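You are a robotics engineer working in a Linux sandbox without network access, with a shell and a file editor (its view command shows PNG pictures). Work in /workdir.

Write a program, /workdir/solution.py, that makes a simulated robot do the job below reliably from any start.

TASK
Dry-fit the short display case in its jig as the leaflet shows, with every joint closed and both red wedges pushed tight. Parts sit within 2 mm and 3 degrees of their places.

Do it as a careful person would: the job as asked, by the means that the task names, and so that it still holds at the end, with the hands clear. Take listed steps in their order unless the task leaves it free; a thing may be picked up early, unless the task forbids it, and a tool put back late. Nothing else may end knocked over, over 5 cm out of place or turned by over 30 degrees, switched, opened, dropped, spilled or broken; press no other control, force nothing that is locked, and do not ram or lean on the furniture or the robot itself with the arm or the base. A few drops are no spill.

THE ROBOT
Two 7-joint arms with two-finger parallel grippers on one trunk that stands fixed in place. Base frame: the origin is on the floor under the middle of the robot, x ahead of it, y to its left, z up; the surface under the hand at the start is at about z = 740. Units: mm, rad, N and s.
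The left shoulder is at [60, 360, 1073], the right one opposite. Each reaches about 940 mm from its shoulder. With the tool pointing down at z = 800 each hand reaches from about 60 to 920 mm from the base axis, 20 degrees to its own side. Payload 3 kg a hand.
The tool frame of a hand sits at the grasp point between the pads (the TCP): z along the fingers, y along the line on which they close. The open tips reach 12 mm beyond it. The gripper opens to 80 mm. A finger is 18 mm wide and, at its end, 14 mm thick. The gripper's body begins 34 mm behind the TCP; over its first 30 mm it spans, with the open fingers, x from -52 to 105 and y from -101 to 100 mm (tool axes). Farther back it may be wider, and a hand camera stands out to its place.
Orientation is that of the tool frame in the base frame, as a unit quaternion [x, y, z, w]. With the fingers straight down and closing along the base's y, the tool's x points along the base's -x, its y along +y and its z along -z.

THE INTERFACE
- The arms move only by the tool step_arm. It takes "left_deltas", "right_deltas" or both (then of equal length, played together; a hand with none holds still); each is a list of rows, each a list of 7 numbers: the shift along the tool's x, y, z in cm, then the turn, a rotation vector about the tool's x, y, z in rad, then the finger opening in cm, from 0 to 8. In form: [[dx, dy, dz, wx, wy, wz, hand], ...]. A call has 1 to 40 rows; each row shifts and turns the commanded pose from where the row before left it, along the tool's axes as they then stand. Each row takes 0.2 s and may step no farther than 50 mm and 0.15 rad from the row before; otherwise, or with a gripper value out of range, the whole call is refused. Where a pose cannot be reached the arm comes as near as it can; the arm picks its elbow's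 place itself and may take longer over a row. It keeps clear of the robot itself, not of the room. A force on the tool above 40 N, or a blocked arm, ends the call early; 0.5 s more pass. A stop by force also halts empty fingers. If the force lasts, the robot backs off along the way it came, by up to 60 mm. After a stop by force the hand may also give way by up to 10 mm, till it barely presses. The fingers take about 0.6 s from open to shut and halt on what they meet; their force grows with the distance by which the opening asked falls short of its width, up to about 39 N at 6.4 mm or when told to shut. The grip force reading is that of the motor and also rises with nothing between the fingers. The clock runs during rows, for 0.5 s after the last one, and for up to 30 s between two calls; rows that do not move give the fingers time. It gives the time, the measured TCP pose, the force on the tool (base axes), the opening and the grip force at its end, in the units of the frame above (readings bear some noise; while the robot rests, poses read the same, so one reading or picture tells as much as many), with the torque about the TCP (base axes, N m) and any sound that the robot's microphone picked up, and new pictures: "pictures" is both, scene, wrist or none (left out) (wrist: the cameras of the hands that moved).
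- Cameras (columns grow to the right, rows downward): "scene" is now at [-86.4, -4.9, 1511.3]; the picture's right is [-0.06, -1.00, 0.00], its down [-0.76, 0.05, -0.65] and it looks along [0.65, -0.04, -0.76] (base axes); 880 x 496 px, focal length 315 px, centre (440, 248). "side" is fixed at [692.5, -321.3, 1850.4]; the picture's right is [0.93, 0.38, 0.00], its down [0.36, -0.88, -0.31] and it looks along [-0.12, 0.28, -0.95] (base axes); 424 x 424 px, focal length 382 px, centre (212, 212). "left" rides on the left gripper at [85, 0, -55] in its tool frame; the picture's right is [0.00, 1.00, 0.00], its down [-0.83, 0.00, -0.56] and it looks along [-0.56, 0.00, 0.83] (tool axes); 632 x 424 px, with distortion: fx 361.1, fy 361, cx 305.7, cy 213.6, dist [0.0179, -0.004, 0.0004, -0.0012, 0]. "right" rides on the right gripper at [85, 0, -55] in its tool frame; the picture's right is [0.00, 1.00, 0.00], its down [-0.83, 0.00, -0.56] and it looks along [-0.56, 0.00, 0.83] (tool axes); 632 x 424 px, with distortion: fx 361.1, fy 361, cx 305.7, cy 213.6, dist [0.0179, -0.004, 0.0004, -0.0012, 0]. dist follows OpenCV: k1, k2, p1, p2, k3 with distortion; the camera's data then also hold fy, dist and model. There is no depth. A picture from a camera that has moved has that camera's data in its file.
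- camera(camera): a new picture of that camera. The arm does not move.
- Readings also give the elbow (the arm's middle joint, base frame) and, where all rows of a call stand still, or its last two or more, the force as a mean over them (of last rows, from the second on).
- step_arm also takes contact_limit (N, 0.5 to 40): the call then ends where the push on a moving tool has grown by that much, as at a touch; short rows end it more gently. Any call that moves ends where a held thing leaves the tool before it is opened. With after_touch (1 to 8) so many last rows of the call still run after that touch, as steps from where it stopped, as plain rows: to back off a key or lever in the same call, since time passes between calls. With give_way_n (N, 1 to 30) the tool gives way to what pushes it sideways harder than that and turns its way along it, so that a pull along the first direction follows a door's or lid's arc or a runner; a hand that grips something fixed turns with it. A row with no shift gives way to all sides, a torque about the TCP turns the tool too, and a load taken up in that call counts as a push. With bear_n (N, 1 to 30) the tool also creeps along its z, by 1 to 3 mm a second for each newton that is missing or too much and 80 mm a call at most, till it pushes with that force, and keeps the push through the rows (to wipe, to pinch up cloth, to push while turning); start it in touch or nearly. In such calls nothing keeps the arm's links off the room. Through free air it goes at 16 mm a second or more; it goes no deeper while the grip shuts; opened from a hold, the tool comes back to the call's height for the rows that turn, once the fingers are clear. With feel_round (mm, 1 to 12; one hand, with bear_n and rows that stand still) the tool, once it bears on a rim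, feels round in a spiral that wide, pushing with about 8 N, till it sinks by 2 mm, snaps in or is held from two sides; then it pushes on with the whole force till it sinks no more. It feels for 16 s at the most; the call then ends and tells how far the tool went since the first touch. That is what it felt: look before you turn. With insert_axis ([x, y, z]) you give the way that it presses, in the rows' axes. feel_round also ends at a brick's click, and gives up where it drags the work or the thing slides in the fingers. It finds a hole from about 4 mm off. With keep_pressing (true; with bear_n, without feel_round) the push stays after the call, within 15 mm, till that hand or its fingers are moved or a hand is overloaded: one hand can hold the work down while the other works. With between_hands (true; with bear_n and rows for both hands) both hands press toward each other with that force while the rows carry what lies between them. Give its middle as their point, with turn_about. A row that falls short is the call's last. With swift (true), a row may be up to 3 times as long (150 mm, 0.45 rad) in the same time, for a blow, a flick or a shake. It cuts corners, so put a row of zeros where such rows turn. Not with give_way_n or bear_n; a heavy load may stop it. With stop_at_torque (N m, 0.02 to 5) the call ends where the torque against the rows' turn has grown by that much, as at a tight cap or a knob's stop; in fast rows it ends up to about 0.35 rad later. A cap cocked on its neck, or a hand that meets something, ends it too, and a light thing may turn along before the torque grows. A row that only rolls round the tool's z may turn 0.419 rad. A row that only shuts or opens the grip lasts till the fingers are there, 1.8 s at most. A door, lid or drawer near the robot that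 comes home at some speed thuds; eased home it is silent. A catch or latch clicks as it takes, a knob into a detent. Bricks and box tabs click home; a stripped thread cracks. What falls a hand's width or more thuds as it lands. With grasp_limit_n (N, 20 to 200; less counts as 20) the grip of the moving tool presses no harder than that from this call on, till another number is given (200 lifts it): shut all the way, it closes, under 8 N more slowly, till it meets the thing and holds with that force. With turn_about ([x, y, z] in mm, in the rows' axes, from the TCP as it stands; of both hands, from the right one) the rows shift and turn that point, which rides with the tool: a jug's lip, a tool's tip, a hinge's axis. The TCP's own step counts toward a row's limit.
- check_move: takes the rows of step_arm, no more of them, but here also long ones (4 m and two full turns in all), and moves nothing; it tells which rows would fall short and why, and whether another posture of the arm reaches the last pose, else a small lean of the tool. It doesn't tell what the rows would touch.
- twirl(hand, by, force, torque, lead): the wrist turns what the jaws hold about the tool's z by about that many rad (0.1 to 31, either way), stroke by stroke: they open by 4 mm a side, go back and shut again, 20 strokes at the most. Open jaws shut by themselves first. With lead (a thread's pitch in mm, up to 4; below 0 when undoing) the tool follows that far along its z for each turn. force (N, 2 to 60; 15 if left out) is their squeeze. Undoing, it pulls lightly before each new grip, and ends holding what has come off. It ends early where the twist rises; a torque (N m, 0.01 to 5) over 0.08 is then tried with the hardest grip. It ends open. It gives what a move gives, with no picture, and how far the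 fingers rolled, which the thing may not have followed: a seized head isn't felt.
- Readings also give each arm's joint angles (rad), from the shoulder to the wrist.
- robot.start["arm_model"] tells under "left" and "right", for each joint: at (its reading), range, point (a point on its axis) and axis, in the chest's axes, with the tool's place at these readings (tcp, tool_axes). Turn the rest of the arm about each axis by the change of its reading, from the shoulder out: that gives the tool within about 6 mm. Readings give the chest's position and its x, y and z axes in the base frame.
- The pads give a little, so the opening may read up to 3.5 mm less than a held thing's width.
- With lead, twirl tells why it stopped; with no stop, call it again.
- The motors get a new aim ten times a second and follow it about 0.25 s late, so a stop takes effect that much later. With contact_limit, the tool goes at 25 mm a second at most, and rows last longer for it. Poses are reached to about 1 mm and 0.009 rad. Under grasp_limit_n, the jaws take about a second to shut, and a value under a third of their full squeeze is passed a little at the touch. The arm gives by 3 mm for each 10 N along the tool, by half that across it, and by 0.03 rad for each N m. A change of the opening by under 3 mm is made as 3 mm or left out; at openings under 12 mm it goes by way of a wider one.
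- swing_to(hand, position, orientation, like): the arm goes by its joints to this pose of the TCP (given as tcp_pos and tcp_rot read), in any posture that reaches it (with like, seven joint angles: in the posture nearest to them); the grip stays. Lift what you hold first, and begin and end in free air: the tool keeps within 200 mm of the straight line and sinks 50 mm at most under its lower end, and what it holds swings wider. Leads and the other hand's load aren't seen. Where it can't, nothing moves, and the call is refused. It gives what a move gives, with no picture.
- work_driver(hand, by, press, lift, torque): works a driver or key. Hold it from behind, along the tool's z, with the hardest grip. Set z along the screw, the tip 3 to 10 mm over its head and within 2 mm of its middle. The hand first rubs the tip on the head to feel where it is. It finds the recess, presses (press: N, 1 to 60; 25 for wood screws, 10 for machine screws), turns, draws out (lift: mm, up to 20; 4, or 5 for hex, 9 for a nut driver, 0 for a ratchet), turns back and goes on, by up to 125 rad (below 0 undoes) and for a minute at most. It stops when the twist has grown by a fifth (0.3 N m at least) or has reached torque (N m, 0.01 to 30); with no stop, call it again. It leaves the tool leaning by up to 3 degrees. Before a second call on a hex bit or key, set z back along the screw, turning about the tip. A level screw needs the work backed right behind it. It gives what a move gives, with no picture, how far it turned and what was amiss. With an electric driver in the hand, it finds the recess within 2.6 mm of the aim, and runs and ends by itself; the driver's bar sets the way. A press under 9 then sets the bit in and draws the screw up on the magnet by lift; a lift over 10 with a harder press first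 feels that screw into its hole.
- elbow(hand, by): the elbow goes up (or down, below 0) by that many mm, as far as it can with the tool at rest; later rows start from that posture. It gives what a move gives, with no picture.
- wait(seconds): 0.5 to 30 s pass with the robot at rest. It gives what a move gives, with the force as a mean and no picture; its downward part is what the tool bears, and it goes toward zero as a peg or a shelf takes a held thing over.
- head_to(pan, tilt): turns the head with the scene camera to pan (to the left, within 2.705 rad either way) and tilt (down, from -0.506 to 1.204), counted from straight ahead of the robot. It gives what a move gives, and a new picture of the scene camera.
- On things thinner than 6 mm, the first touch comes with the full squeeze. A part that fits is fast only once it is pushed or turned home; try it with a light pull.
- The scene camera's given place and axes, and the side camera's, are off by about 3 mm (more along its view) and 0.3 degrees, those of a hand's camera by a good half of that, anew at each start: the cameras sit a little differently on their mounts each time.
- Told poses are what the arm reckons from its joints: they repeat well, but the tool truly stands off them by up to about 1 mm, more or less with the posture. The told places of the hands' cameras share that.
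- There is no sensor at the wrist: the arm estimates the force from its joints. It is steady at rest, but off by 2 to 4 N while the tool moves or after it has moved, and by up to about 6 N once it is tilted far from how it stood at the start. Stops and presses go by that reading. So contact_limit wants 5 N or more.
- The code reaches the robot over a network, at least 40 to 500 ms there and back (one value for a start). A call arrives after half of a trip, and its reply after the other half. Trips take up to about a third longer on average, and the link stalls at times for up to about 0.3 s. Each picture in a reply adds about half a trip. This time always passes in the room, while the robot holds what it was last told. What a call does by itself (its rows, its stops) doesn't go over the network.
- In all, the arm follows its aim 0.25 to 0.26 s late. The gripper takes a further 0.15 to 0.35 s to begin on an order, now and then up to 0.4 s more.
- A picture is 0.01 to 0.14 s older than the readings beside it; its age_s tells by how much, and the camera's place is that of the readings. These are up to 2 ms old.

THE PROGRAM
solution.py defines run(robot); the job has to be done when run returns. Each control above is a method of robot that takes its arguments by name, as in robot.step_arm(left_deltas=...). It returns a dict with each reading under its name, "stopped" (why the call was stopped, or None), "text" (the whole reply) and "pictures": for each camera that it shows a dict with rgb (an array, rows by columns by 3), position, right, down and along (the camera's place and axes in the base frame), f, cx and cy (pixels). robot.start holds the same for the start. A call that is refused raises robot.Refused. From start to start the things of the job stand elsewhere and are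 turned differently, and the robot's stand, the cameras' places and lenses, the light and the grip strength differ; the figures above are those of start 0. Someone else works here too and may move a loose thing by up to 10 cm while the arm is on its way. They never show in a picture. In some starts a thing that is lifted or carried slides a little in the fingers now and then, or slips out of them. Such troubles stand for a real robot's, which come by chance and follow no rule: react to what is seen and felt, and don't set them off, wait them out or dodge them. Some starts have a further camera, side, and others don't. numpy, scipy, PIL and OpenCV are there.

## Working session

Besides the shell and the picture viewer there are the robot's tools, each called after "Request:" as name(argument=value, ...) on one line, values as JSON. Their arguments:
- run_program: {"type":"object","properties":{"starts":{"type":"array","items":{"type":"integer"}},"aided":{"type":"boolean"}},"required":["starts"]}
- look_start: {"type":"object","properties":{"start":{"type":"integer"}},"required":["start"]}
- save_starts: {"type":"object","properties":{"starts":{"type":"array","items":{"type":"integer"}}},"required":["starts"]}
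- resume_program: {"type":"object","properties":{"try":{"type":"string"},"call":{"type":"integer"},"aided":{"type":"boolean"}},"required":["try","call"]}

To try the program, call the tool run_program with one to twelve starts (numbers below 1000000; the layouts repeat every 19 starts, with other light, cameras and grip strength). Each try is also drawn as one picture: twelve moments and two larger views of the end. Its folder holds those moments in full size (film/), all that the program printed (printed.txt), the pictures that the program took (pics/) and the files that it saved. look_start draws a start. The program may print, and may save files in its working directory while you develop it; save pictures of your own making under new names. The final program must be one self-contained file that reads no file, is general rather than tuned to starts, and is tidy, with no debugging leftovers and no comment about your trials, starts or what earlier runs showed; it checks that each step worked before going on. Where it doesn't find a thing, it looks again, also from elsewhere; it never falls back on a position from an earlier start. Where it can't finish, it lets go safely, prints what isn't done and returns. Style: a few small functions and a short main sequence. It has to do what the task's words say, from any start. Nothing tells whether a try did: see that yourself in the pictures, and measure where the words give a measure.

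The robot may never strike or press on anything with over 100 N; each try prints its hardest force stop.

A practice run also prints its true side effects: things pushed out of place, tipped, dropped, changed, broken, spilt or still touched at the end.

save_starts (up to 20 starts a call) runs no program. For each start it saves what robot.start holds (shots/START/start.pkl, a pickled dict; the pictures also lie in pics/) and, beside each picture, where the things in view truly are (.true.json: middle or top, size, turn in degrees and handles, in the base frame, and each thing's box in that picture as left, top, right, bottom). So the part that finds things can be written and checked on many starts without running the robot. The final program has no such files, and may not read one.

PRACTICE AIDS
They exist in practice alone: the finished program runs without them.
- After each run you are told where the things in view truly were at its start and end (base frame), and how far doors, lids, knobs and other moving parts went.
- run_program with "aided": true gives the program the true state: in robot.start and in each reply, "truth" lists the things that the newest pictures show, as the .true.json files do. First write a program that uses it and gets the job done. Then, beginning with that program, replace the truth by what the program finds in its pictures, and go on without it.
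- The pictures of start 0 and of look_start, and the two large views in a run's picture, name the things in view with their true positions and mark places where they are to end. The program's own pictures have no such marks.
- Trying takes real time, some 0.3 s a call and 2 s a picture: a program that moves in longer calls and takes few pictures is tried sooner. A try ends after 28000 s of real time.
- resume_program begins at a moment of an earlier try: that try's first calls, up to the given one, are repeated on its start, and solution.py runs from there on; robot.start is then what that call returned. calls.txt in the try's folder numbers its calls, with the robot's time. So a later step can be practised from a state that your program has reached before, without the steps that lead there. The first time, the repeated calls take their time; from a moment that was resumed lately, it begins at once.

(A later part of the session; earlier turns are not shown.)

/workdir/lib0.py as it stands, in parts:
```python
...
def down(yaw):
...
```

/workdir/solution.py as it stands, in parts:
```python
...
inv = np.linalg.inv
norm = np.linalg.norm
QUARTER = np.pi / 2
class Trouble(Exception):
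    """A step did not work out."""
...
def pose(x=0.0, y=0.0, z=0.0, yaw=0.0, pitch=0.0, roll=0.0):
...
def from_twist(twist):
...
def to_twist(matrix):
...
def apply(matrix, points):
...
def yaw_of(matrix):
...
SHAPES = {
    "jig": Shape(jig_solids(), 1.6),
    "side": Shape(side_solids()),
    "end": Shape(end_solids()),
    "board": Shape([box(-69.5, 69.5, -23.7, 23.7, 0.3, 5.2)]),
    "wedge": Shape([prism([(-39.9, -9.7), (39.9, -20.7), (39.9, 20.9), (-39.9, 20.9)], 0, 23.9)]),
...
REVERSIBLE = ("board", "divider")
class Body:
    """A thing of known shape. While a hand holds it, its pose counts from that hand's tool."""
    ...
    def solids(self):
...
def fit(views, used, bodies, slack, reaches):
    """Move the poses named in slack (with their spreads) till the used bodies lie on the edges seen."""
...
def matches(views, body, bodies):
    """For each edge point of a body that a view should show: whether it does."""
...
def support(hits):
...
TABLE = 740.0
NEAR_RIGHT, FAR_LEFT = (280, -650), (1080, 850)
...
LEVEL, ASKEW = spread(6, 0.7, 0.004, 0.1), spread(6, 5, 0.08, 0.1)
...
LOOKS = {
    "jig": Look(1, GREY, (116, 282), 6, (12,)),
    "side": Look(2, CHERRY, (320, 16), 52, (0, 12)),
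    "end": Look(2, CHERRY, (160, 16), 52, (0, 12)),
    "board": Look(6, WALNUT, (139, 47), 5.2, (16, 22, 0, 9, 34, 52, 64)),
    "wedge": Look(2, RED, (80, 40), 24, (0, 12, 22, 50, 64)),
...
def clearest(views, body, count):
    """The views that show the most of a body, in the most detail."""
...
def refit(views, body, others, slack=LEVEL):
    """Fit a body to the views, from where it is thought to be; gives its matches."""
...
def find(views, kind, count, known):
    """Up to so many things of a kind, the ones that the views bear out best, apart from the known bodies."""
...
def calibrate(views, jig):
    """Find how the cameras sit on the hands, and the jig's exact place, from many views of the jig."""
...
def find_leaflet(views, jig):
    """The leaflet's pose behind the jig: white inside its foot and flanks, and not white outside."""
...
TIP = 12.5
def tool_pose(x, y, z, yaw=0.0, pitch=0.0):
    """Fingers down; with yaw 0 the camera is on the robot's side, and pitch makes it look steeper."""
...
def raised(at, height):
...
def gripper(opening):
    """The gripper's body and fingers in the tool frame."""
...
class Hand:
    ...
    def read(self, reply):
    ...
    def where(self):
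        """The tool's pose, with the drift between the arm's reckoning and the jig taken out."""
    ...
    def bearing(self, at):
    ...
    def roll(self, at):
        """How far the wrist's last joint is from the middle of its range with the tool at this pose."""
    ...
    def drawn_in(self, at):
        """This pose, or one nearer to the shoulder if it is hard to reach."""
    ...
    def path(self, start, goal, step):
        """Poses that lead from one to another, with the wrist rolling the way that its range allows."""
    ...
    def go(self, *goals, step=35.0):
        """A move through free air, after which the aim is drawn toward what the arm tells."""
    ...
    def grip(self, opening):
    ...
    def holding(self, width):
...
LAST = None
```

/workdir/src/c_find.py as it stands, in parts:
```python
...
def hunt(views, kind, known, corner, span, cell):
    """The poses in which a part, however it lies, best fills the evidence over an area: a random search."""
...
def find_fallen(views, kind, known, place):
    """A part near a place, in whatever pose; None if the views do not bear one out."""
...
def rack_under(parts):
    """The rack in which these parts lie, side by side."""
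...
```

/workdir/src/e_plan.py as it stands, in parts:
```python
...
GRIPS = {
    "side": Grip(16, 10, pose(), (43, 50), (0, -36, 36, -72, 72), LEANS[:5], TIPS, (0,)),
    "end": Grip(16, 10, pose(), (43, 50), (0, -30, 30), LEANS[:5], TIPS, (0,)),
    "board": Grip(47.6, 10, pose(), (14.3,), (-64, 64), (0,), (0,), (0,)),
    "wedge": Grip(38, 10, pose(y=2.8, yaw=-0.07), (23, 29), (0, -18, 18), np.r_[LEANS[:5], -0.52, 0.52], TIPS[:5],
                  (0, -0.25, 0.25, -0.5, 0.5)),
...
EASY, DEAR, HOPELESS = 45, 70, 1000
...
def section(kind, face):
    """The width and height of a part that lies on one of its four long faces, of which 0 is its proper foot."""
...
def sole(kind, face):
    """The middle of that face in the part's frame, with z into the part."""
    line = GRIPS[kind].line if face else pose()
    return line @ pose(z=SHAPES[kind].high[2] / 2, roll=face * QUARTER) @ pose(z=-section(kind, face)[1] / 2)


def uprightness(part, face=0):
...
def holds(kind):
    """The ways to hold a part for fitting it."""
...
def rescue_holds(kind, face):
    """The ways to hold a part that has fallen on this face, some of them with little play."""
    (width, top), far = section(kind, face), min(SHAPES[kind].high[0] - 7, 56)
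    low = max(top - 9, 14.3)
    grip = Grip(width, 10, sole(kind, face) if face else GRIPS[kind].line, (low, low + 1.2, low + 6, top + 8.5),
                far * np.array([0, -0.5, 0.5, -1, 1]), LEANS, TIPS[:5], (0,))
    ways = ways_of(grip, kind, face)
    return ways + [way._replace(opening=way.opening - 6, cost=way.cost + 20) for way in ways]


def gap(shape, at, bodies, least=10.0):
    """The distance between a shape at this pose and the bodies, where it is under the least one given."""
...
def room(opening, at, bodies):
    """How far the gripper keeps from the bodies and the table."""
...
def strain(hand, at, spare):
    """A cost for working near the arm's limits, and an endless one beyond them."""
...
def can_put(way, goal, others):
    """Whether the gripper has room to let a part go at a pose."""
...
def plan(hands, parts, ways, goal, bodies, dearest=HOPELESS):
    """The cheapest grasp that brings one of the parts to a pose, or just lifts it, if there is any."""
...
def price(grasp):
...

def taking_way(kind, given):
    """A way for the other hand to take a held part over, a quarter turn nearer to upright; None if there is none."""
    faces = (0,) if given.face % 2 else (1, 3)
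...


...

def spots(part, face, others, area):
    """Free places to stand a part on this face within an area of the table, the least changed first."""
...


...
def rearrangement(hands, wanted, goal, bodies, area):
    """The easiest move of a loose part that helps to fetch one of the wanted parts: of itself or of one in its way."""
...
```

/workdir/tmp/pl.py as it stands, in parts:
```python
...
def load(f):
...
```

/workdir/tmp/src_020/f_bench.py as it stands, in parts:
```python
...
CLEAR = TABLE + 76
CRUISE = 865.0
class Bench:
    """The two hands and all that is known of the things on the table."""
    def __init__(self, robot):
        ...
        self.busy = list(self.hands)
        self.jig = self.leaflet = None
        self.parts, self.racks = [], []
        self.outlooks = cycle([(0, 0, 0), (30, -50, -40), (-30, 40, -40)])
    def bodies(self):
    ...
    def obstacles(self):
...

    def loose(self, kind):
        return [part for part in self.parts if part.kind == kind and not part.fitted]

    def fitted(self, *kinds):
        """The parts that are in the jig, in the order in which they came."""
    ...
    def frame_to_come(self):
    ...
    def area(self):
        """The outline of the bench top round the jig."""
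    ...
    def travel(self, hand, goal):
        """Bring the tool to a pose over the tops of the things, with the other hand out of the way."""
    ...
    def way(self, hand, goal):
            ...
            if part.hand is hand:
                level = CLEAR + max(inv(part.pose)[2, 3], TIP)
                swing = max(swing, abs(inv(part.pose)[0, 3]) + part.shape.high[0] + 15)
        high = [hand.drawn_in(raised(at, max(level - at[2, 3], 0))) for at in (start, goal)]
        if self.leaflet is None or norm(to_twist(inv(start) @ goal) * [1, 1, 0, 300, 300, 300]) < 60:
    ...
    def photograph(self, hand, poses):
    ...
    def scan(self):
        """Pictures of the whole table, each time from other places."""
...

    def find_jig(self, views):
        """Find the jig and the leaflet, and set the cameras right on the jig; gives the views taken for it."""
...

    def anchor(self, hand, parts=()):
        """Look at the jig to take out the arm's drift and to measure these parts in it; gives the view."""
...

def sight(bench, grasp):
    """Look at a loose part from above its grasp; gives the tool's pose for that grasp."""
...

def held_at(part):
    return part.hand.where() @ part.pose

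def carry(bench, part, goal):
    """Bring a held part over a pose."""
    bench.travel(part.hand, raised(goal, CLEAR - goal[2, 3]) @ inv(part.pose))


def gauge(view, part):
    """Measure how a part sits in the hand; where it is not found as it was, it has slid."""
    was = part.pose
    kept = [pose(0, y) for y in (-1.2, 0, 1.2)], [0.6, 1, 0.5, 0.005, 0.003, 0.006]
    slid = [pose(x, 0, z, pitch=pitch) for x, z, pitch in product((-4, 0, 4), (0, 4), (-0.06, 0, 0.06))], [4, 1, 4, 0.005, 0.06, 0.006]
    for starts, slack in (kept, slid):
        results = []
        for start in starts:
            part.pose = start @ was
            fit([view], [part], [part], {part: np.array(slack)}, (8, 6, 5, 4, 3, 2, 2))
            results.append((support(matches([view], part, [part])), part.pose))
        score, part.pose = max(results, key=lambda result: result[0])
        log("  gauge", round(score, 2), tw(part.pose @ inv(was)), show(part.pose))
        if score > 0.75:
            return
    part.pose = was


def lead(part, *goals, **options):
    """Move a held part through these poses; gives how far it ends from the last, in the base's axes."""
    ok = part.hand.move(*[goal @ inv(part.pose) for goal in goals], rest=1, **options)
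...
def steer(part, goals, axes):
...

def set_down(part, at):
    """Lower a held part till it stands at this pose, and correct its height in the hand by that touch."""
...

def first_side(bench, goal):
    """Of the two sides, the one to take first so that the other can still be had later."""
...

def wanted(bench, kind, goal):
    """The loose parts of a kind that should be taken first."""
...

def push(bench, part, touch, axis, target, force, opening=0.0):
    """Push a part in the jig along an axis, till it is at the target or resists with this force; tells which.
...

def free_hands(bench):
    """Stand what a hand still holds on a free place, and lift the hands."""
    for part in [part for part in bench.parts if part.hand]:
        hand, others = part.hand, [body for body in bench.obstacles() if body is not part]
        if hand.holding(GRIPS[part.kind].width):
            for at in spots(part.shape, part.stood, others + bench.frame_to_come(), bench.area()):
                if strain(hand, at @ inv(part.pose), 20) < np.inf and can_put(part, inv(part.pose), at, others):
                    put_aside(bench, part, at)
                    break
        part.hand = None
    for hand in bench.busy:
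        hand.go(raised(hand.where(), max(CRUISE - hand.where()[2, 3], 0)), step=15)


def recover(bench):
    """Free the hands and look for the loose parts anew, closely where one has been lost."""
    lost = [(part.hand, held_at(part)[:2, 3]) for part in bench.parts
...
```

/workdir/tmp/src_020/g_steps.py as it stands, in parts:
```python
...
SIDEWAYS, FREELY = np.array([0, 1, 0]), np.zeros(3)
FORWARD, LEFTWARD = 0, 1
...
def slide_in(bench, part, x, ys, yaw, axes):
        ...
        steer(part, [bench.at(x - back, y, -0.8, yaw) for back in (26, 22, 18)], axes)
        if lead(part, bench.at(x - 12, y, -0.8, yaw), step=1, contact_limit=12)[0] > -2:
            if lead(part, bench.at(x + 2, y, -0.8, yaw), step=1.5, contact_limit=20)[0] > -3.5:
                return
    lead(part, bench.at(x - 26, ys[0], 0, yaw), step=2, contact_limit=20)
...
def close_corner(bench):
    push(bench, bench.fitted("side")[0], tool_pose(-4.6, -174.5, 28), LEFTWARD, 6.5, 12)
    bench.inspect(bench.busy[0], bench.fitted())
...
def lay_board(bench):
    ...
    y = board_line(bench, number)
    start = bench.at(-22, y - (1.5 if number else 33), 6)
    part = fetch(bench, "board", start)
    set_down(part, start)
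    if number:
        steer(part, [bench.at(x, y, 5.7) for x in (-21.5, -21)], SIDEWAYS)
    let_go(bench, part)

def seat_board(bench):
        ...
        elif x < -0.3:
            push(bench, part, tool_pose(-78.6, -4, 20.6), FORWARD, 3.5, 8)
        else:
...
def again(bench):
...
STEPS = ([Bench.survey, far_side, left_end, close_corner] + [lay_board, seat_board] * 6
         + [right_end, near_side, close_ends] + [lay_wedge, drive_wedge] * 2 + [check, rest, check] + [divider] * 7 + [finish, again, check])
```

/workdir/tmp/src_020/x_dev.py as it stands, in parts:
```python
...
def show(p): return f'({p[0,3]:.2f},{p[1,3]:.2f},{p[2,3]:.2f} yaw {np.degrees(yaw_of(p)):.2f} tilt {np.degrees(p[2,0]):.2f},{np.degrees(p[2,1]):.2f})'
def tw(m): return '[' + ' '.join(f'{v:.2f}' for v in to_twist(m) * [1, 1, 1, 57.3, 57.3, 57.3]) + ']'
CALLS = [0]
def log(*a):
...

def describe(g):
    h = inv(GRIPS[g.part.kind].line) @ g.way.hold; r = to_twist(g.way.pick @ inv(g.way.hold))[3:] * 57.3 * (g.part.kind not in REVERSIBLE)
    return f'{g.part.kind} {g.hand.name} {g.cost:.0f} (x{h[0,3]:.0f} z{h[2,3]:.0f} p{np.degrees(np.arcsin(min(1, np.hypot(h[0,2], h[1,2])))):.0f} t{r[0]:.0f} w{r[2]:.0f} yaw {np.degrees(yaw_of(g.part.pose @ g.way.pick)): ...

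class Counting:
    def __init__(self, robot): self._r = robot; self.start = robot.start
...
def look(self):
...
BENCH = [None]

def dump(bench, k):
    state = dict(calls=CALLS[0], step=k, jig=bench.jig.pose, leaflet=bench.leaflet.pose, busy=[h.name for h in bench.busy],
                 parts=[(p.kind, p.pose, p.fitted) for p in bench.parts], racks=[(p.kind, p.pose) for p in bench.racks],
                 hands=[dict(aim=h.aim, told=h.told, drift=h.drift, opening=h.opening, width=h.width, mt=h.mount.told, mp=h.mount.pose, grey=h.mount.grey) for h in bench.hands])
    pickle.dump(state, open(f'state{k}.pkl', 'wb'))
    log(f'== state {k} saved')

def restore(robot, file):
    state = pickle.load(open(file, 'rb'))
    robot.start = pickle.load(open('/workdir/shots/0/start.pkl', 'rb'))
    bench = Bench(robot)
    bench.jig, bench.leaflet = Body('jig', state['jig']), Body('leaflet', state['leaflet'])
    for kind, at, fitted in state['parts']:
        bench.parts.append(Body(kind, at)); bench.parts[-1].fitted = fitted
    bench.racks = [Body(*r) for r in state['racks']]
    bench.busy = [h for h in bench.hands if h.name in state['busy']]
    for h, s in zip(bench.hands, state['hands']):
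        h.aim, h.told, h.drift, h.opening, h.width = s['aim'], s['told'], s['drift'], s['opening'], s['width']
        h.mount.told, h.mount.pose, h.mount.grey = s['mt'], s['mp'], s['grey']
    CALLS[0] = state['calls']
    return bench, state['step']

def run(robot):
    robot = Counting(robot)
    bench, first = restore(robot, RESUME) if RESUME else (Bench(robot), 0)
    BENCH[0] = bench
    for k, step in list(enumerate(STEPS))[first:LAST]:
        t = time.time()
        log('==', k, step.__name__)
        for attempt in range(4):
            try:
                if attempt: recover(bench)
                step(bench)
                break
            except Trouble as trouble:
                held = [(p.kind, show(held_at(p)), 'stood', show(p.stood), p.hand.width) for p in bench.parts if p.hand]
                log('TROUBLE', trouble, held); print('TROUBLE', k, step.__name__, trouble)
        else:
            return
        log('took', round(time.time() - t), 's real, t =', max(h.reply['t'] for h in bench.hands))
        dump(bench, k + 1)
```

```bash
cd /workdir; python - <<'E'
p='/workdir/src/e_plan.py'
s=open(p).read()
a=s.index("def taking_way("); b=s.index("def spots(")
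s=s[:a]+'''def half_taken(kind, way):
    """The half of a part's length, 1 or -1, to which the gripper's body keeps; 0 if it is over the middle."""
    along = apply(inv(GRIPS[kind].line) @ way.hold, gripper(0).solids[0])[:, 0]
    return int(along.min() > 0.5) - int(along.max() < -0.5)


def taking_way(kind, given):
    """The way for the other hand to take a held part by its free half, a quarter turn nearer to upright."""
    face = 1 if given.face == 2 else 0
    on_table = pose(z=TABLE) @ inv(sole(kind, face))
    return next(way for way in sorted(rescue_holds(kind, face), key=price)
                if half_taken(kind, way) == -half_taken(kind, given) and can_put(way, on_table, []))


'''+s[b:]
s=s.replace('''    line = GRIPS[kind].line if face else pose()
    return line @ pose(z=SHAPES[kind].high[2] / 2, roll=face * QUARTER) @ pose(z=-section(kind, face)[1] / 2)
''','''    middle = GRIPS[kind].line @ pose(z=SHAPES[kind].high[2] / 2)
    return middle @ pose(roll=face * QUARTER) @ pose(z=-section(kind, face)[1] / 2)
''').replace("sole(kind, face) if face else GRIPS[kind].line,","sole(kind, face),")
open(p,'w').write(s)

p='/workdir/src/f_bench.py'
s=open(p).read()
def sub(a,b):
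    global s
    assert s.count(a)==1,(a,s.count(a)); s=s.replace(a,b)
def between(a,b,new):
    global s
    i=s.index(a); j=s.index(b,i) if b else len(s); s=s[:i]+new+s[j:]
sub("        self.jig = self.leaflet = None\n","        self.jig = self.leaflet = self.handled = None\n")
sub('''    def loose(self, kind):
        return [part for part in self.parts if part.kind == kind and not part.fitted]
''','''    def loose(self, *kinds):
        return [part for part in self.parts if not part.fitted and part.kind in (kinds or GRIPS)]
''')
between("    def find_jig(self","    def anchor(",'''    def circle(self, place):
        """Pictures of a place from all round."""
        centre = pose(*place, TABLE + 180)
        hand = min(self.hands, key=lambda hand: norm(hand.shoulder[:2] - place))
        ahead = hand.bearing(centre) - hand.side * np.pi / 4
        poses = [hand.drawn_in(centre @ pose(yaw=ahead + turn) @ tool_pose(back, 0, 0, 0, pitch)) for turn, back, pitch in
                 ((-2.4, -45, 0), (-1.2, -45, 0), (0, -45, 0), (0, 45, 0.5), (1.2, -45, 0), (2.4, -45, 0))]
        return self.photograph(hand, [at for at in poses if room(80, at, [self.leaflet]) > 9 and abs(hand.roll(at)) < 2.8])

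    def find_jig(self, views):
        """Find the jig and the leaflet, and set the cameras right on the jig; gives the views taken for it."""
        found = find(views, "jig", [])
        if not found:
            raise Trouble("the jig was not found")
        self.jig, close = found[0], []
        self.leaflet = find_leaflet(views, self.jig)
        for hand in self.hands[::-1]:
            close += self.photograph(hand, [self.jig.pose @ tool_pose(*place) for place in (
                (-10, 0, 210, -hand.side * QUARTER, 0.35), (-70, 0, 150, 0, 0), (-10, 0, 210, 0, 0.55))])
        calibrate(views + close, self.jig)
        return close

    def seek(self, views, kind):
        """Search for one more part of a kind, first where one was last handled; tells whether it is found."""
        areas = [(NEAR_RIGHT, FAR_LEFT - NEAR_RIGHT)]
        if self.handled and self.handled.kind == kind:
            areas.insert(0, (self.handled.pose[:2, 3] - 200, (400, 400)))
        for corner, span in areas:
            place = hunt(views, kind, self.bodies(), corner, span, 5)[0][:2, 3]
            log("  seek", kind, place)
            views += self.circle(place)
            part = find_fallen(views, kind, self.bodies(), place)
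            if part:
                self.parts.append(part)
                return True
        return False

    def unmoved(self, views, part):
        trial = Body(part.kind, part.pose)
        hits = refit(clearest(views, part, 4), trial, [body for body in self.bodies() if body is not part])
        moved = norm(apply(trial.pose, part.shape.solids) - part.solids(), axis=-1).max()
        if support(hits) < 0.75 or moved > 1.5: log("  unmoved?", part.kind, show(part.pose), round(support(hits), 2), round(moved, 1))
        return support(hits) > 0.6 and moved < 3

    def survey(self):
        """Find all the parts that are not in the jig yet."""
        views = self.scan()
        if self.jig is None:
            views += self.find_jig(views)
            for kind in GRIPS:
                self.parts += find(views, kind, self.bodies())
        else:
            self.parts = [part for part in self.parts if part.fitted or part is not self.handled]
            self.parts = [part for part in self.parts if part.fitted or self.unmoved(views, part)]
        for kind in GRIPS:
            while len(self.loose(kind) + self.fitted(kind)) < LOOKS[kind].count:
                if not self.seek(views, kind):
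                    raise Trouble(f"a {kind} was not found")
        self.racks = self.racks or [rack_under(self.loose(kind)) for kind in REVERSIBLE]
        self.handled = None

''')
between("def sight(","def held_at(",'''def upended(slack, way):
    """A spread that is meant for an upright part, for one that is held in this way."""
    return np.array(slack)[[0, 2, 1, 3, 5, 4] if way.face % 2 else slice(None)]


def sight(bench, grasp):
    """Look at a loose part from above its grasp; gives the tool's pose for that grasp."""
    part, was = grasp.part, grasp.part.pose
    views = bench.photograph(grasp.hand, [raised(was @ grasp.way.pick @ pose(20), 105)])
    score = support(refit(views, part, [body for body in bench.bodies() if body is not part], upended(LEVEL, grasp.way)))
    log("sight", describe(grasp), show(part.pose), round(score, 2), "moved", tw(inv(was) @ part.pose))
    if score < 0.55:
        raise Trouble(f"the {part.kind} is no longer where it was")
    return part.pose @ grasp.way.pick


def take(hand, part, way, at, outward):
    """Come to a grasp from 60 mm outward of it and grip; gives the part's pose in the hand."""
    hand.go(pose(*60 * outward) @ at, step=10)
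    if not hand.move(at, step=5, rest=1, contact_limit=8):
        raise Trouble(f"the fingers met something on their way to the {part.kind}")
    hand.grip(0)
    log("  gripped", hand.width, hand.force, tw(inv(at) @ hand.told))
    if not hand.holding(way.width):
        hand.grip(way.opening)
        raise Trouble(f"the {part.kind} was not between the fingers")
    hand.load = way.width
    return from_twist(to_twist(inv(hand.told) @ at) * [1, 0, 1, 0, 1, 0]) @ inv(way.hold)


def pick(bench, grasp):
    """Grip a part and lift it."""
    hand, part, way = grasp[:3]
    bench.handled = part
    at, outward = sight(bench, grasp), (part.pose @ sole(part.kind, way.face))[:3, 2]
    hand.opening = way.opening
    hand.go(hand.drawn_in(pose(*90 * outward) @ at), step=10)
    part.pose, part.hand, part.way = take(hand, part, way, at, outward), hand, way
    hand.go(raised(at, 25), step=8)


''')
between("def carry(","def lead(",'''def carry(bench, part, goal):
    """Bring a held part over a pose, and measure there how it sits in the hand."""
    lowest = apply(goal, part.shape.solids)[..., 2].min()
    bench.travel(part.hand, raised(goal, CLEAR - lowest) @ inv(part.pose))


def gauge(view, part):
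    """Measure how a part sits in the hand; where it is not found as it was, it has slid."""
    was = part.pose
    kept = [pose(0, y) for y in (-1.2, 0, 1.2)], [0.6, 1, 0.5, 0.005, 0.003, 0.006]
    slid = [pose(x, 0, z, pitch=pitch) for x, z, pitch in product((-4, 0, 4), (0, 4), (-0.06, 0, 0.06))], [4, 1, 4, 0.005, 0.06, 0.006]
    for starts, slack in (kept, slid):
        results = []
        for start in starts:
            part.pose = start @ was
            fit([view], [part], [part], {part: upended(slack, part.way)}, (8, 6, 5, 4, 3, 2, 2))
            results.append((support(matches([view], part, [part])), part.pose))
        score, part.pose = max(results, key=lambda result: result[0])
        log("  gauge", round(score, 2), tw(part.pose @ inv(was)), show(part.pose))
        if score > 0.75:
            return
    part.pose = was


''')
between("def set_down(","def first_side(",'''def lower(part, at):
    """Lower a held part toward this pose till it touches; gives how much too high it then is."""
    lead(part, raised(at, 4), step=5, contact_limit=8)
    return lead(part, raised(at, -2.5), step=1.5, contact_limit=12)[2] - 2.5


def set_down(part, at):
    """Stand a held part at this pose, and correct its height in the hand by that touch."""
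    high = lower(part, at)
    if abs(high) > 3:
        raise Trouble(f"the {part.kind} did not come down where it should")
    part.pose = inv(part.hand.where()) @ raised(held_at(part), -high)


def let_go(bench, part, fitted=True):
    hand = part.hand
    part.pose, part.hand, part.fitted = held_at(part), None, fitted
    bench.parts.append(bench.parts.pop(bench.parts.index(part)))
    hand.grip(round(part.way.width + 8))
    hand.go(raised(hand.where(), 35), step=10)
    return hand


def put_aside(bench, part, at):
    carry(bench, part, at)
    gauge(part.hand.look(), part)
    lower(part, at)
    let_go(bench, part, False)


def stow(bench, part):
    """Stand a held part on the nearest free place of the table from which it is easily had again."""
    hand, way = part.hand, part.way
    others = [body for body in bench.obstacles() + bench.frame_to_come() if body is not part]
    ways = [way for way in rescue_holds(part.kind, way.face) if half_taken(part.kind, way)] if way.face else holds(part.kind)
    for at in spots(Body(part.kind, held_at(part)), way.face, others, bench.area()):
        if strain(hand, at @ way.hold, 20) < 30 and room(round(way.width + 8), at @ way.hold, others) > 2:
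            if plan(bench.hands, [Body(part.kind, at)], ways, None, others, min(map(price, ways)) + 25):
                log("stow", part.kind, show(at))
                return put_aside(bench, part, at)
    raise Trouble(f"there is no room for the {part.kind}")


def hand_over(bench, part):
    """Pass a part to the other hand, which takes it a quarter turn nearer to upright; the hands meet in a V."""
    giver, way = part.hand, taking_way(part.kind, part.way)
    taker = next(hand for hand in bench.hands if hand is not giver)
    given, taken = part.way.hold[:3, 2], way.hold[:3, 2]
    up, left = (vector * [0, 1, 1] for vector in (-given - taken, giver.side * (taken - given)))
    up, along = up / norm(up), np.cross(left, up) / norm(np.cross(left, up))
    at = pose(np.clip(bench.jig.pose[0, 3], 0, 520), 0, 885)
    at[:3, :3] = along, np.cross(up, along), up
    bench.travel(giver, at @ pose(*-part.shape.middle) @ inv(part.pose))
    gauge(giver.look(), part)
    taker.drift, taker.opening, grasp = np.eye(4), round(way.width + 18), held_at(part) @ way.hold
    bench.busy = [giver, taker]
    taker.go(grasp @ pose(z=-170), grasp @ pose(z=-90))
    held = take(taker, part, way, grasp, -grasp[:3, 2])
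    giver.grip(round(part.way.width + 18))
    part.pose, part.hand, part.way = held, taker, way
    giver.go(giver.where() @ pose(z=-60), giver.where() @ pose(z=-150), step=15)


def rescue(bench, part):
    """Take a stray part and stand it upright on the table; if need be, only lay it where there is more room."""
    ways = [way for face in range(4) if uprightness(part, face) > 0.55 for way in rescue_holds(part.kind, face)]
    righting = [way for way in ways if way.face == 0 or half_taken(part.kind, way)]
    grasp = (plan(bench.hands, [part], righting, None, bench.obstacles(), 100)
             or plan(bench.hands, [part], ways, None, bench.obstacles()))
    if grasp is None:
        bench.handled = part
        raise Trouble(f"the {part.kind} cannot be gripped")
    log("rescue", part.kind, "face", grasp.way.face, half_taken(part.kind, grasp.way))
    pick(bench, grasp)
    while part.way.face and half_taken(part.kind, part.way):
        hand_over(bench, part)
    stow(bench, part)


''')
between("def wanted(","def push(",'''def strays(bench):
    """The loose parts that have fallen over or lie on the jig or on other parts, the highest first."""
    def astray(part):
        others = [body for body in bench.bodies() if body is not part and body is not bench.leaflet]
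        return uprightness(part) < 0.997 or (part.pose[2, 3] > TABLE + 3 and gap(part.shape, part.pose, others) < 2)

    return sorted(filter(astray, bench.loose()), key=lambda part: -apply(part.pose, part.shape.middle)[2])


def choose(bench, kind, goal):
    """A grasp that brings a loose part to this pose; None if something had to be moved first."""
    astray = strays(bench)
    parts = astray[:1] or ([first_side(bench, goal)] if kind == "side" == bench.loose()[0].kind and len(bench.loose(kind)) == 2
                           else bench.loose(kind))
    if kind == "side" and not astray and len(parts) == 2: parts = [first_side(bench, goal)]
    usable = len(astray) < 2 and parts[0].kind == kind and uprightness(parts[0]) > 0.9
    grasp = plan(bench.hands, parts, holds(kind), goal, bench.obstacles()) if usable else None
    if price(grasp) < DEAR:
        return grasp
    move = None if astray else rearrangement(bench.hands, parts, goal, bench.obstacles() + bench.frame_to_come(), bench.area())
    if price(move) < price(grasp):
        log("relocate", describe(move), "to", show(move.goal))
        pick(bench, move)
        put_aside(bench, move.part, move.goal)
    elif astray or grasp is None:
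        rescue(bench, parts[0])
    else:
        return grasp


def fetch(bench, kind, goal):
    """Pick up a loose part that can be brought to this pose, and hold it over that."""
    for _ in range(8):
        grasp = choose(bench, kind, goal)
        if grasp:
            pick(bench, grasp)
            carry(bench, grasp.part, goal)
            gauge(bench.anchor(grasp.hand), grasp.part)
            return grasp.part
    raise Trouble(f"no {kind} can be brought to its place")


''')
sub('''    parts = astray[:1] or ([first_side(bench, goal)] if kind == "side" == bench.loose()[0].kind and len(bench.loose(kind)) == 2
                           else bench.loose(kind))
    if kind == "side" and not astray and len(parts) == 2: parts = [first_side(bench, goal)]
''','''    parts = astray[:1] or bench.loose(kind)
    if kind == "side" and len(parts) == 2:
        parts = [first_side(bench, goal)]
''')
between("def free_hands(",None,'''def free_hands(bench):
    """Lift the hands, and stand what one of them still holds on the table."""
    for part in [part for part in bench.parts if part.hand and not part.hand.load]:
        part.pose, part.hand = held_at(part), None
    for hand in sorted(bench.busy, key=lambda hand: bool(hand.load)):
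        if not hand.load:
            hand.go(hand.drawn_in(raised(hand.where() @ pose(z=-30), max(CRUISE - hand.where()[2, 3], 0))), step=15)
    for part in [part for part in bench.parts if part.hand]:
        stow(bench, part)


def recover(bench):
    """Free the hands and look for the loose parts anew."""
    free_hands(bench)
    bench.survey()
''')
sub('''                level = CLEAR + max(inv(part.pose)[2, 3], TIP)
                swing = max(swing, abs(inv(part.pose)[0, 3]) + part.shape.high[0] + 15)
''','''                corners = apply(part.pose, part.shape.solids)
                level = CLEAR + max(TIP, *[-(corners @ at[2, :3]).min() for at in (start, goal)])
                swing = max(swing, norm(corners, axis=-1).max() + 10)
''')
open(p,'w').write(s)

p='/workdir/src/g_steps.py'
s=open(p).read()
sub('''        if lead(part, bench.at(x - 12, y, -0.8, yaw), step=1, contact_limit=12)[0] > -2:
            if lead(part, bench.at(x + 2, y, -0.8, yaw), step=1.5, contact_limit=20)[0] > -3.5:
''','''        if lead(part, bench.at(x - 9, y, -0.8, yaw), step=1, contact_limit=14)[0] > -4.5:
            if lead(part, bench.at(x + 2.5, y, -0.8, yaw), step=1.5, contact_limit=20)[0] > -4:
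''')
sub("tool_pose(-4.6, -174.5, 28), LEFTWARD, 6.5, 12)","tool_pose(-4.6, -181.2, 28), LEFTWARD, 4, 12)")
sub('''    start = bench.at(-22, y - (1.5 if number else 33), 6)
    part = fetch(bench, "board", start)
    set_down(part, start)
    if number:
        steer(part, [bench.at(x, y, 5.7) for x in (-21.5, -21)], SIDEWAYS)
''','''    start = bench.at(-18, y - 1.5, 6) if number else bench.at(-13, y - 33, 6)
    part = fetch(bench, "board", start)
    start = start @ pose(-64 - inv(part.pose)[0, 3])
    set_down(part, start)
    if number:
        steer(part, [start @ pose(x, 1.5, -0.3) for x in (0.5, 1)], SIDEWAYS)
''')
sub("tool_pose(-78.6, -4, 20.6)","tool_pose(-78.6, -6, 20.6)")
sub("+ [check, rest, check] + [divider] * 7 + [finish, again, check])","+ [check] + [divider, check] * 7 + [finish, again, check])")
open(p,'w').write(s)

p='/workdir/src/x_dev.py'
s=open(p).read()
between("def describe(","class Counting",'''def describe(g):
    h = inv(sole(g.part.kind, g.way.face)) @ g.way.hold; r = to_twist(g.way.pick @ inv(g.way.hold))[3:] * 57.3 * (g.part.kind not in REVERSIBLE)
    return f'{g.part.kind} {g.hand.name} {g.cost:.0f} (f{g.way.face} x{h[0,3]:.0f} z{h[2,3]:.0f} p{np.degrees(np.arcsin(min(1, np.hypot(h[0,2], h[1,2])))):.0f} t{r[0]:.0f} o{g.way.opening} yaw {np.degrees(yaw_of(g.part.pose @ g.way.pick)):.0f})'

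''')
between("def dump(",None,'''def dump(bench, k):
    state = dict(calls=CALLS[0], step=k, jig=bench.jig.pose, leaflet=bench.leaflet.pose, busy=[h.name for h in bench.busy],
                 parts=[(p.kind, p.pose, p.fitted) for p in bench.parts], racks=[(p.kind, p.pose) for p in bench.racks],
                 hands=[dict(aim=h.aim, told=h.told, drift=h.drift, opening=h.opening, width=h.width, mt=h.mount.told, mp=h.mount.pose, grey=h.mount.grey) for h in bench.hands])
    pickle.dump(state, open(f'state{k}.pkl', 'wb'))

DROPS = {}
RANDOM = np.random.default_rng()
_carry = carry
def carry(bench, part, goal):
    if DROPS.get(part.kind, 0) >= RANDOM.uniform() and goal[2, 3] > TABLE + 10 and abs((inv(bench.jig.pose) @ goal)[0, 3]) < 140:
        DROPS[part.kind] *= DECAY
        hand, lowest = part.hand, apply(goal, part.shape.solids)[..., 2].min()
        legs = [hand.aim] + bench.way(hand, raised(goal, CLEAR - lowest) @ inv(part.pose))
        poses = [at for a, b in zip(legs, legs[1:]) for at in hand.path(a, b, 35)]
        poses += poses[-1:] * 4
        n = RANDOM.integers(len(poses))
        rows = [hand.row(at) for at in poses[:n + 4]]
        for row in rows[n:]: row[6] = min(8, part.way.width / 10 + 0.5)
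        rows += [[0] * 6 + [rows[-1][6]]] * 3
        for first in range(0, len(rows), 40):
            hand.read(hand.robot.step_arm(**{hand.name + "_deltas": rows[first:first + 40]}))
        hand.load = None
        raise Trouble('dropped on purpose')
    _carry(bench, part, goal)

def attempt(bench, k, step):
    for number in range(TRIES):
        try:
            if number: recover(bench)
            step(bench)
            return True
        except Trouble as trouble:
            held = [(p.kind, show(held_at(p)), p.hand.width) for p in bench.parts if p.hand]
            log('TROUBLE', trouble, held); print(k, step.__name__[:9], str(trouble)[:40])
    return False

TRIES, DECAY = 6, 0.0
def run(robot):
    robot = Counting(robot)
    bench = BENCH[0] = Bench(robot)
    for k, step in list(enumerate(STEPS))[:LAST]:
        t = time.time()
        log('==', k, step.__name__)
        if not attempt(bench, k, step):
            return log('GAVE UP')
        log('took', round(time.time() - t), 's real, t =', max(h.reply['t'] for h in bench.hands))
        dump(bench, k + 1)
    log('ALL DONE')
''')
open(p,'w').write(s)
E
cat > mk.sh <<'E'
#!/bin/bash
# dev build: mk.sh [python lines to append]
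cd /workdir
cat src/[a-g]_*.py src/x_dev.py > solution.py
echo "LAST = None" >> solution.py
for l in "$@"; do echo "$l" >> solution.py; done
python -m pyflakes solution.py 2>/dev/null; python -c "import solution"
E
cat > src/x_hand.py <<'E'

def topple(bench, kind, face):
    """dev: pick an upright part, hand it over the wrong way and lay it down."""
    part = bench.loose(kind)[0]
    ways = [w for w in rescue_holds(kind, 0) if half_taken(kind, w)]
    grasp = plan(bench.hands, bench.loose(kind), ways, None, bench.obstacles())
    if not grasp: return log('no topple grasp', kind)
    part = grasp.part
    pick(bench, grasp)
    global taking_way
    keep = taking_way
    def wrong(kind, given):
        f = 1 if given.face == 0 else 2
        on_table = pose(z=TABLE) @ inv(sole(kind, f))
        return next(way for way in sorted(rescue_holds(kind, f), key=price) if half_taken(kind, way) == -half_taken(kind, given) and can_put(way, on_table, []))
    taking_way = wrong
    try:
        while part.way.face != face: hand_over(bench, part)
    finally: taking_way = keep
    stow(bench, part)
    bench.survey()

def tidy(bench):
    for _ in range(4):
        if strays(bench): rescue(bench, strays(bench)[0])

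def T(kind, face):
    def t(bench):
        if not strays(bench): topple(bench, kind, face)
    return t
STEPS = [Bench.survey, T('end', 1), tidy, T('wedge', 2), tidy, T('divider', 1), tidy, T('side', 1), tidy, Bench.survey]
TRIES = 3
E
./mk.sh "$(cat src/x_hand.py)"
```

```text
(no output)
```

Request:
run_program(starts=[0,13])

```text
start 0: the program ran to its end; ended at 152 s after 56 calls; force stops 0; side effects: case end1 is still touched; picture: runs/021_start0/film.png
truly, at the start (base frame, mm): grooved cherry side middle [683.0, 10.0, 766.0], turned -90.0 degrees; grooved cherry side middle [730.0, 99.0, 766.0], turned 91.0 degrees; cherry end piece middle [494.0, 235.0, 766.0], turned 88.0 degrees; red wedge middle [684.0, -254.0, 752.0], turned 79.0 degrees; cherry end piece middle [521.0, -242.0, 766.0], turned -95.0 degrees; red wedge middle [743.0, -370.0, 752.0], turned 157.0 degrees; walnut back board middle [552.0, 496.0, 759.0], turned -98.0 degrees; walnut back board middle [541.0, 419.0, 759.0], turned -98.0 degrees; walnut back board middle [530.0, 342.0, 759.0], turned -98.0 degrees; walnut back board middle [725.0, 472.0, 759.0], turned -98.0 degrees; walnut back board middle [714.0, 395.0, 759.0], turned -98.0 degrees; walnut back board middle [703.0, 317.0, 759.0], turned -98.0 degrees; short maple divider middle [520.0, -304.0, 769.0], turned -99.0 degrees; short maple divider middle [516.0, -334.0, 769.0], turned -99.0 degrees; short maple divider middle [511.0, -364.0, 769.0], turned -99.0 degrees; short maple divider middle [507.0, -393.0, 769.0], turned -99.0 degrees
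truly, at the end (base frame, mm): grooved cherry side middle [683.0, 10.0, 766.0], turned -90.0 degrees; grooved cherry side middle [730.0, 99.0, 766.0], turned 91.0 degrees; cherry end piece middle [521.0, 0.0, 886.0], turned 90.0 degrees; red wedge middle [684.0, -254.0, 752.0], turned 79.0 degrees; cherry end piece middle [521.0, -242.0, 766.0], turned -95.0 degrees; red wedge middle [743.0, -370.0, 752.0], turned 157.0 degrees; walnut back board middle [552.0, 496.0, 759.0], turned -98.0 degrees; walnut back board middle [541.0, 419.0, 759.0], turned -98.0 degrees; walnut back board middle [530.0, 342.0, 759.0], turned -98.0 degrees; walnut back board middle [725.0, 472.0, 759.0], turned -98.0 degrees; walnut back board middle [714.0, 395.0, 759.0], turned -98.0 degrees; walnut back board middle [703.0, 317.0, 759.0], turned -98.0 degrees; short maple divider middle [520.0, -304.0, 769.0], turned -99.0 degrees; short maple divider middle [516.0, -334.0, 769.0], turned -99.0 degrees; short maple divider middle [511.0, -364.0, 769.0], turned -99.0 degrees; short maple divider middle [507.0, -393.0, 769.0], turned -99.0 degrees
1 t there is no room for the end
1 t there is no room for the end
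1 t there is no room for the end

start 13: the program ran to its end; ended at 391 s after 152 calls; force stops 0; side effects: none; picture: runs/021_start13/film.png
truly, at the start (base frame, mm): grooved cherry side middle [729.0, -58.0, 766.0], turned -93.0 degrees; grooved cherry side middle [777.0, 35.0, 766.0], turned 90.0 degrees; cherry end piece middle [525.0, 300.0, 766.0], turned 85.0 degrees; red wedge middle [832.0, -253.0, 752.0], turned 110.0 degrees; cherry end piece middle [804.0, -363.0, 766.0], turned -85.0 degrees; red wedge middle [701.0, -489.0, 752.0], turned 0.0 degrees; walnut back board middle [591.0, 562.0, 759.0], turned -96.0 degrees; walnut back board middle [583.0, 485.0, 759.0], turned -96.0 degrees; walnut back board middle [576.0, 407.0, 759.0], turned -96.0 degrees; walnut back board middle [765.0, 545.0, 759.0], turned -96.0 degrees; walnut back board middle [758.0, 468.0, 759.0], turned -96.0 degrees; walnut back board middle [750.0, 390.0, 759.0], turned -96.0 degrees; short maple divider middle [526.0, -273.0, 769.0], turned -76.0 degrees; short maple divider middle [534.0, -302.0, 769.0], turned -76.0 degrees; short maple divider middle [541.0, -332.0, 769.0], turned -76.0 degrees; short maple divider middle [548.0, -361.0, 769.0], turned -76.0 degrees
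truly, at the end (base frame, mm): grooved cherry side middle [729.0, -58.0, 766.0], turned -93.0 degrees; grooved cherry side middle [777.0, 35.0, 766.0], turned 90.0 degrees; cherry end piece middle [520.0, -171.0, 766.0], turned 90.0 degrees; red wedge middle [832.0, -253.0, 752.0], turned 110.0 degrees; cherry end piece middle [804.0, -363.0, 766.0], turned -85.0 degrees; red wedge middle [525.0, 321.0, 761.0], turned -8.0 degrees; walnut back board middle [591.0, 562.0, 759.0], turned -96.0 degrees; walnut back board middle [583.0, 485.0, 759.0], turned -96.0 degrees; walnut back board middle [576.0, 407.0, 759.0], turned -96.0 degrees; walnut back board middle [765.0, 545.0, 759.0], turned -96.0 degrees; walnut back board middle [758.0, 468.0, 759.0], turned -96.0 degrees; walnut back board middle [750.0, 390.0, 759.0], turned -96.0 degrees; short maple divider middle [526.0, -273.0, 769.0], turned -76.0 degrees; short maple divider middle [534.0, -302.0, 769.0], turned -76.0 degrees; short maple divider middle [541.0, -332.0, 769.0], turned -76.0 degrees; short maple divider middle [548.0, -361.0, 769.0], turned -76.0 degrees
1 t a part slipped out of the left hand
3 t the left arm stopped on its way: out of 
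3 t the right arm stopped on its way: out of
3 t the right arm stopped on its way: out of
```

```bash
cd /workdir; for s in 0 13; do cut -c1-220 runs/021_start$s/log.txt; echo; done
```

```text
c0 == 0 survey
c39 took 109 s real, t = 81.6
c39 == 1 t
c41 sight end left 22 (f0 x-56 z43 p0 t0 o26 yaw -2) (493.62,234.81,739.83 yaw -1.54 tilt -0.05,0.20) 0.96 moved [0.08 -0.40 0.17 -0.02 0.02 0.02]
c45   gripped 15.7 [ 1.9 -0.3  1.4] [-0.25 -0.56 -0.12 -0.03 0.07 -0.40]
c48   gauge 0.99 [-0.70 0.09 -0.16 0.06 0.03 0.18] (-56.48,-0.12,42.93 yaw 0.18 tilt -0.04,0.06)
c52   gripped 51.8 [ 1.  -0.2 -0.3] [0.15 0.23 0.37 -0.03 -0.16 0.03]
c54 TROUBLE there is no room for the end [('end', '(521.26,-18.70,867.37 yaw -0.67 tilt 0.43,-40.42)', 51.8)]
c55 TROUBLE there is no room for the end [('end', '(521.26,-18.70,867.37 yaw -0.67 tilt 0.43,-40.42)', 51.8)]
c56 TROUBLE there is no room for the end [('end', '(521.26,-18.70,867.37 yaw -0.67 tilt 0.43,-40.42)', 51.8)]
c56 GAVE UP

c0 == 0 survey
c39 took 107 s real, t = 85.6
c39 == 1 t
c41 sight end left 22 (f0 x-56 z43 p0 t0 o26 yaw -5) (525.27,299.94,740.20 yaw -4.81 tilt -0.03,0.16) 0.96 moved [0.20 0.12 0.16 -0.00 -0.00 0.02]
c45   gripped 15.7 [-0.4  0.7  1.9] [0.83 -0.58 -0.18 -0.19 -0.24 0.01]
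c47   STOP stopped in row 5 (left hand): the held thing left the tool; the commanded pose is now the measured one [0.5 1.8 2.1] [468.4 259.3 865.9]
c47 TROUBLE a part slipped out of the left hand [('end', '(524.58,250.45,822.78 yaw -3.79 tilt -0.25,-6.75)', 0.0)]
c73   seek end [485.03 242.03]
c86   fallen end (493.08,298.85,747.67 yaw 3.02 tilt -0.02,55.29) 0.9
c86 took 109 s real, t = 210.6
c86 == 2 tidy
c86 rescue end face 3 -1
c88 sight end left 28 (f3 x-56 z20 p0 t0 o62 yaw 3) (493.37,298.38,747.75 yaw 3.04 tilt -0.02,55.29) 0.91 moved [0.27 -0.05 0.49 -0.01 0.05 0.00]
c92   gripped 51.6 [-0.2  0.4  0.7] [-0.06 0.16 -0.18 -0.04 -0.18 0.03]
c95   gauge 0.95 [-0.46 -0.20 0.29 -0.00 -0.03 0.03] (-56.38,25.77,12.92 yaw 91.08 tilt 0.15,-57.30)
c99   gripped 15.7 [-0.7 -0.4  2.2] [0.55 -0.01 0.18 0.20 0.15 0.06]
c101 stow end (520.04,-171.96,740.00 yaw -0.45 tilt 0.00,0.00)
c104   gauge 0.98 [-0.55 0.51 0.10 -0.03 -0.04 -0.11] (-57.23,0.64,42.74 yaw 179.89 tilt 0.18,0.03)
c105   lead True [0.02 0.38 0.36] 0.09 0.18 -0.01] [-0.3  0.   2.6]
c106   lead True [ 0.51 -0.02  2.54] 0.09 0.07 -0.01] [-2.2 -1.3  8.2]
c108 took 80 s real, t = 277.0
c108 == 3 t
c110 sight wedge right 97 (f0 x33 z21 p26 t0 o48 yaw 176) (700.35,-489.06,739.56 yaw 0.15 tilt -0.00,-0.04) 1.0 moved [-0.25 -0.20 -0.14 0.00 0.02 0.11]
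c114   gripped 40.9 [ 0.3 -1.2  2.2] [-0.51 0.35 -0.47 0.02 -0.12 0.24]
c117   gauge 0.97 [-0.28 0.44 0.25 0.06 0.16 0.05] (-19.84,3.19,33.94 yaw 176.45 tilt -25.31,1.71)
c121   gripped 23.6 [-0.6  3.1  1.9] [-0.62 -0.55 0.21 0.17 -0.13 0.16]
c125   STOP left hand out of reach, approached as far as the arm can: row 35 (row 35: joint 1, 6 at its end (1 is at the s [-1.3  0.1  0.3] [491.2   3.8 889.5]
c125 TROUBLE the left arm stopped on its way: out of reach [('wedge', '(521.95,-13.17,893.31 yaw 171.26 tilt -0.33,-43.45)', 23.5)]
c125 stow wedge (520.90,309.73,761.79 yaw 81.92 tilt -4.01,-57.16)
c127   gauge 0.92 [-0.59 -0.41 -0.05 0.05 0.15 0.22] (-26.41,-12.48,20.83 yaw -89.87 tilt 28.89,49.48)
c128   lead True [ 0.23 -0.24 -0.42] -0.12 0.07 0.31] [-0.5 -0.4  2.6]
c129   lead True [0.71 0.14 3.34] -0.02 -0.08 -0.02] [-2.  -0.7  9.2]
c151   STOP right hand out of reach, approached as far as the arm can: row 5 (row 5: joint 1 at its end (1 is at the shoul [-1.7 -1.4  1.7] [ 537.7   60.2 1020. ]
c151 TROUBLE the right arm stopped on its way: out of reach []
c152   STOP right hand out of reach, approached as far as the arm can: row 1 (row 1: joint 1 at its end (1 is at the shoul [-2.5 -1.3  0.6] [ 540.    59.  1024.8]
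c152 TROUBLE the right arm stopped on its way: out of reach []
c152 GAVE UP
```

View /workdir/runs/021_start13/film.png

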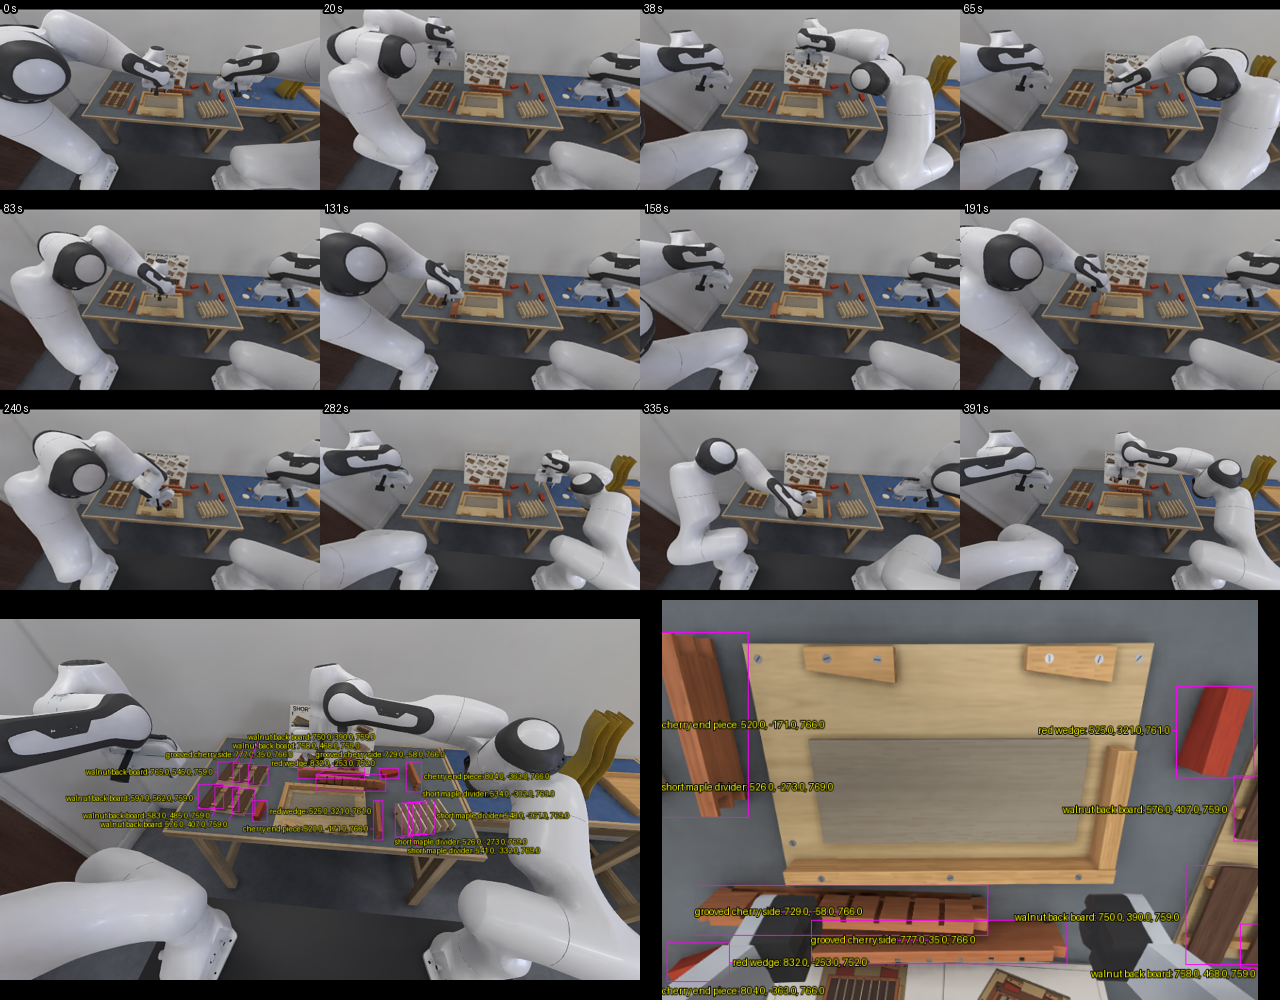

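```bash
cd /workdir; python - <<'E'
import pickle,numpy as np
np.set_printoptions(precision=2,suppress=True,linewidth=170)
d=pickle.load(open('shots/0/start.pkl','rb'))
for h in ('left','right'):
    m=d['arm_model'][h]; print(h,list(m))
    for k in m: print(k,np.array(m[k]).round(2).tolist())
print([k for k in d])
E
grep -n "joint" runs/021_start13/printed.txt | head -3
```

```text
left ['at', 'range', 'point', 'axis', 'slides', 'tcp', 'tool_axes']
at [0.23, 0.22, 0.08, 1.74, -0.02, 1.18, 0.31]
range [[-2.86, 2.86], [-1.73, 1.73], [-2.86, 2.86], [0.1, 3.04], [-2.86, 2.86], [-0.58, 3.12], [-3.65, 2.08]]
point [[60.0, 360.0, 0.0], [60.0, 360.0, 0.0], [128.6, 343.7, 308.0], [205.2, 319.1, 289.7], [573.2, 201.2, 219.4], [573.2, 201.2, 219.4], [656.9, 174.0, 112.4]]
axis [[0.0, 0.0, -1.0], [0.23, 0.97, 0.0], [-0.22, 0.05, -0.97], [0.3, 0.95, -0.02], [-0.88, 0.29, 0.38], [0.31, 0.95, 0.0], [-0.0, -0.0, 1.0]]Traceback (most recent call last):
  File "<stdin>", line 6, in <module>
numpy._core._exceptions._UFuncOutputCastingError: Cannot cast ufunc 'multiply' output from dtype('float64') to dtype('bool') with casting rule 'same_kind'
```

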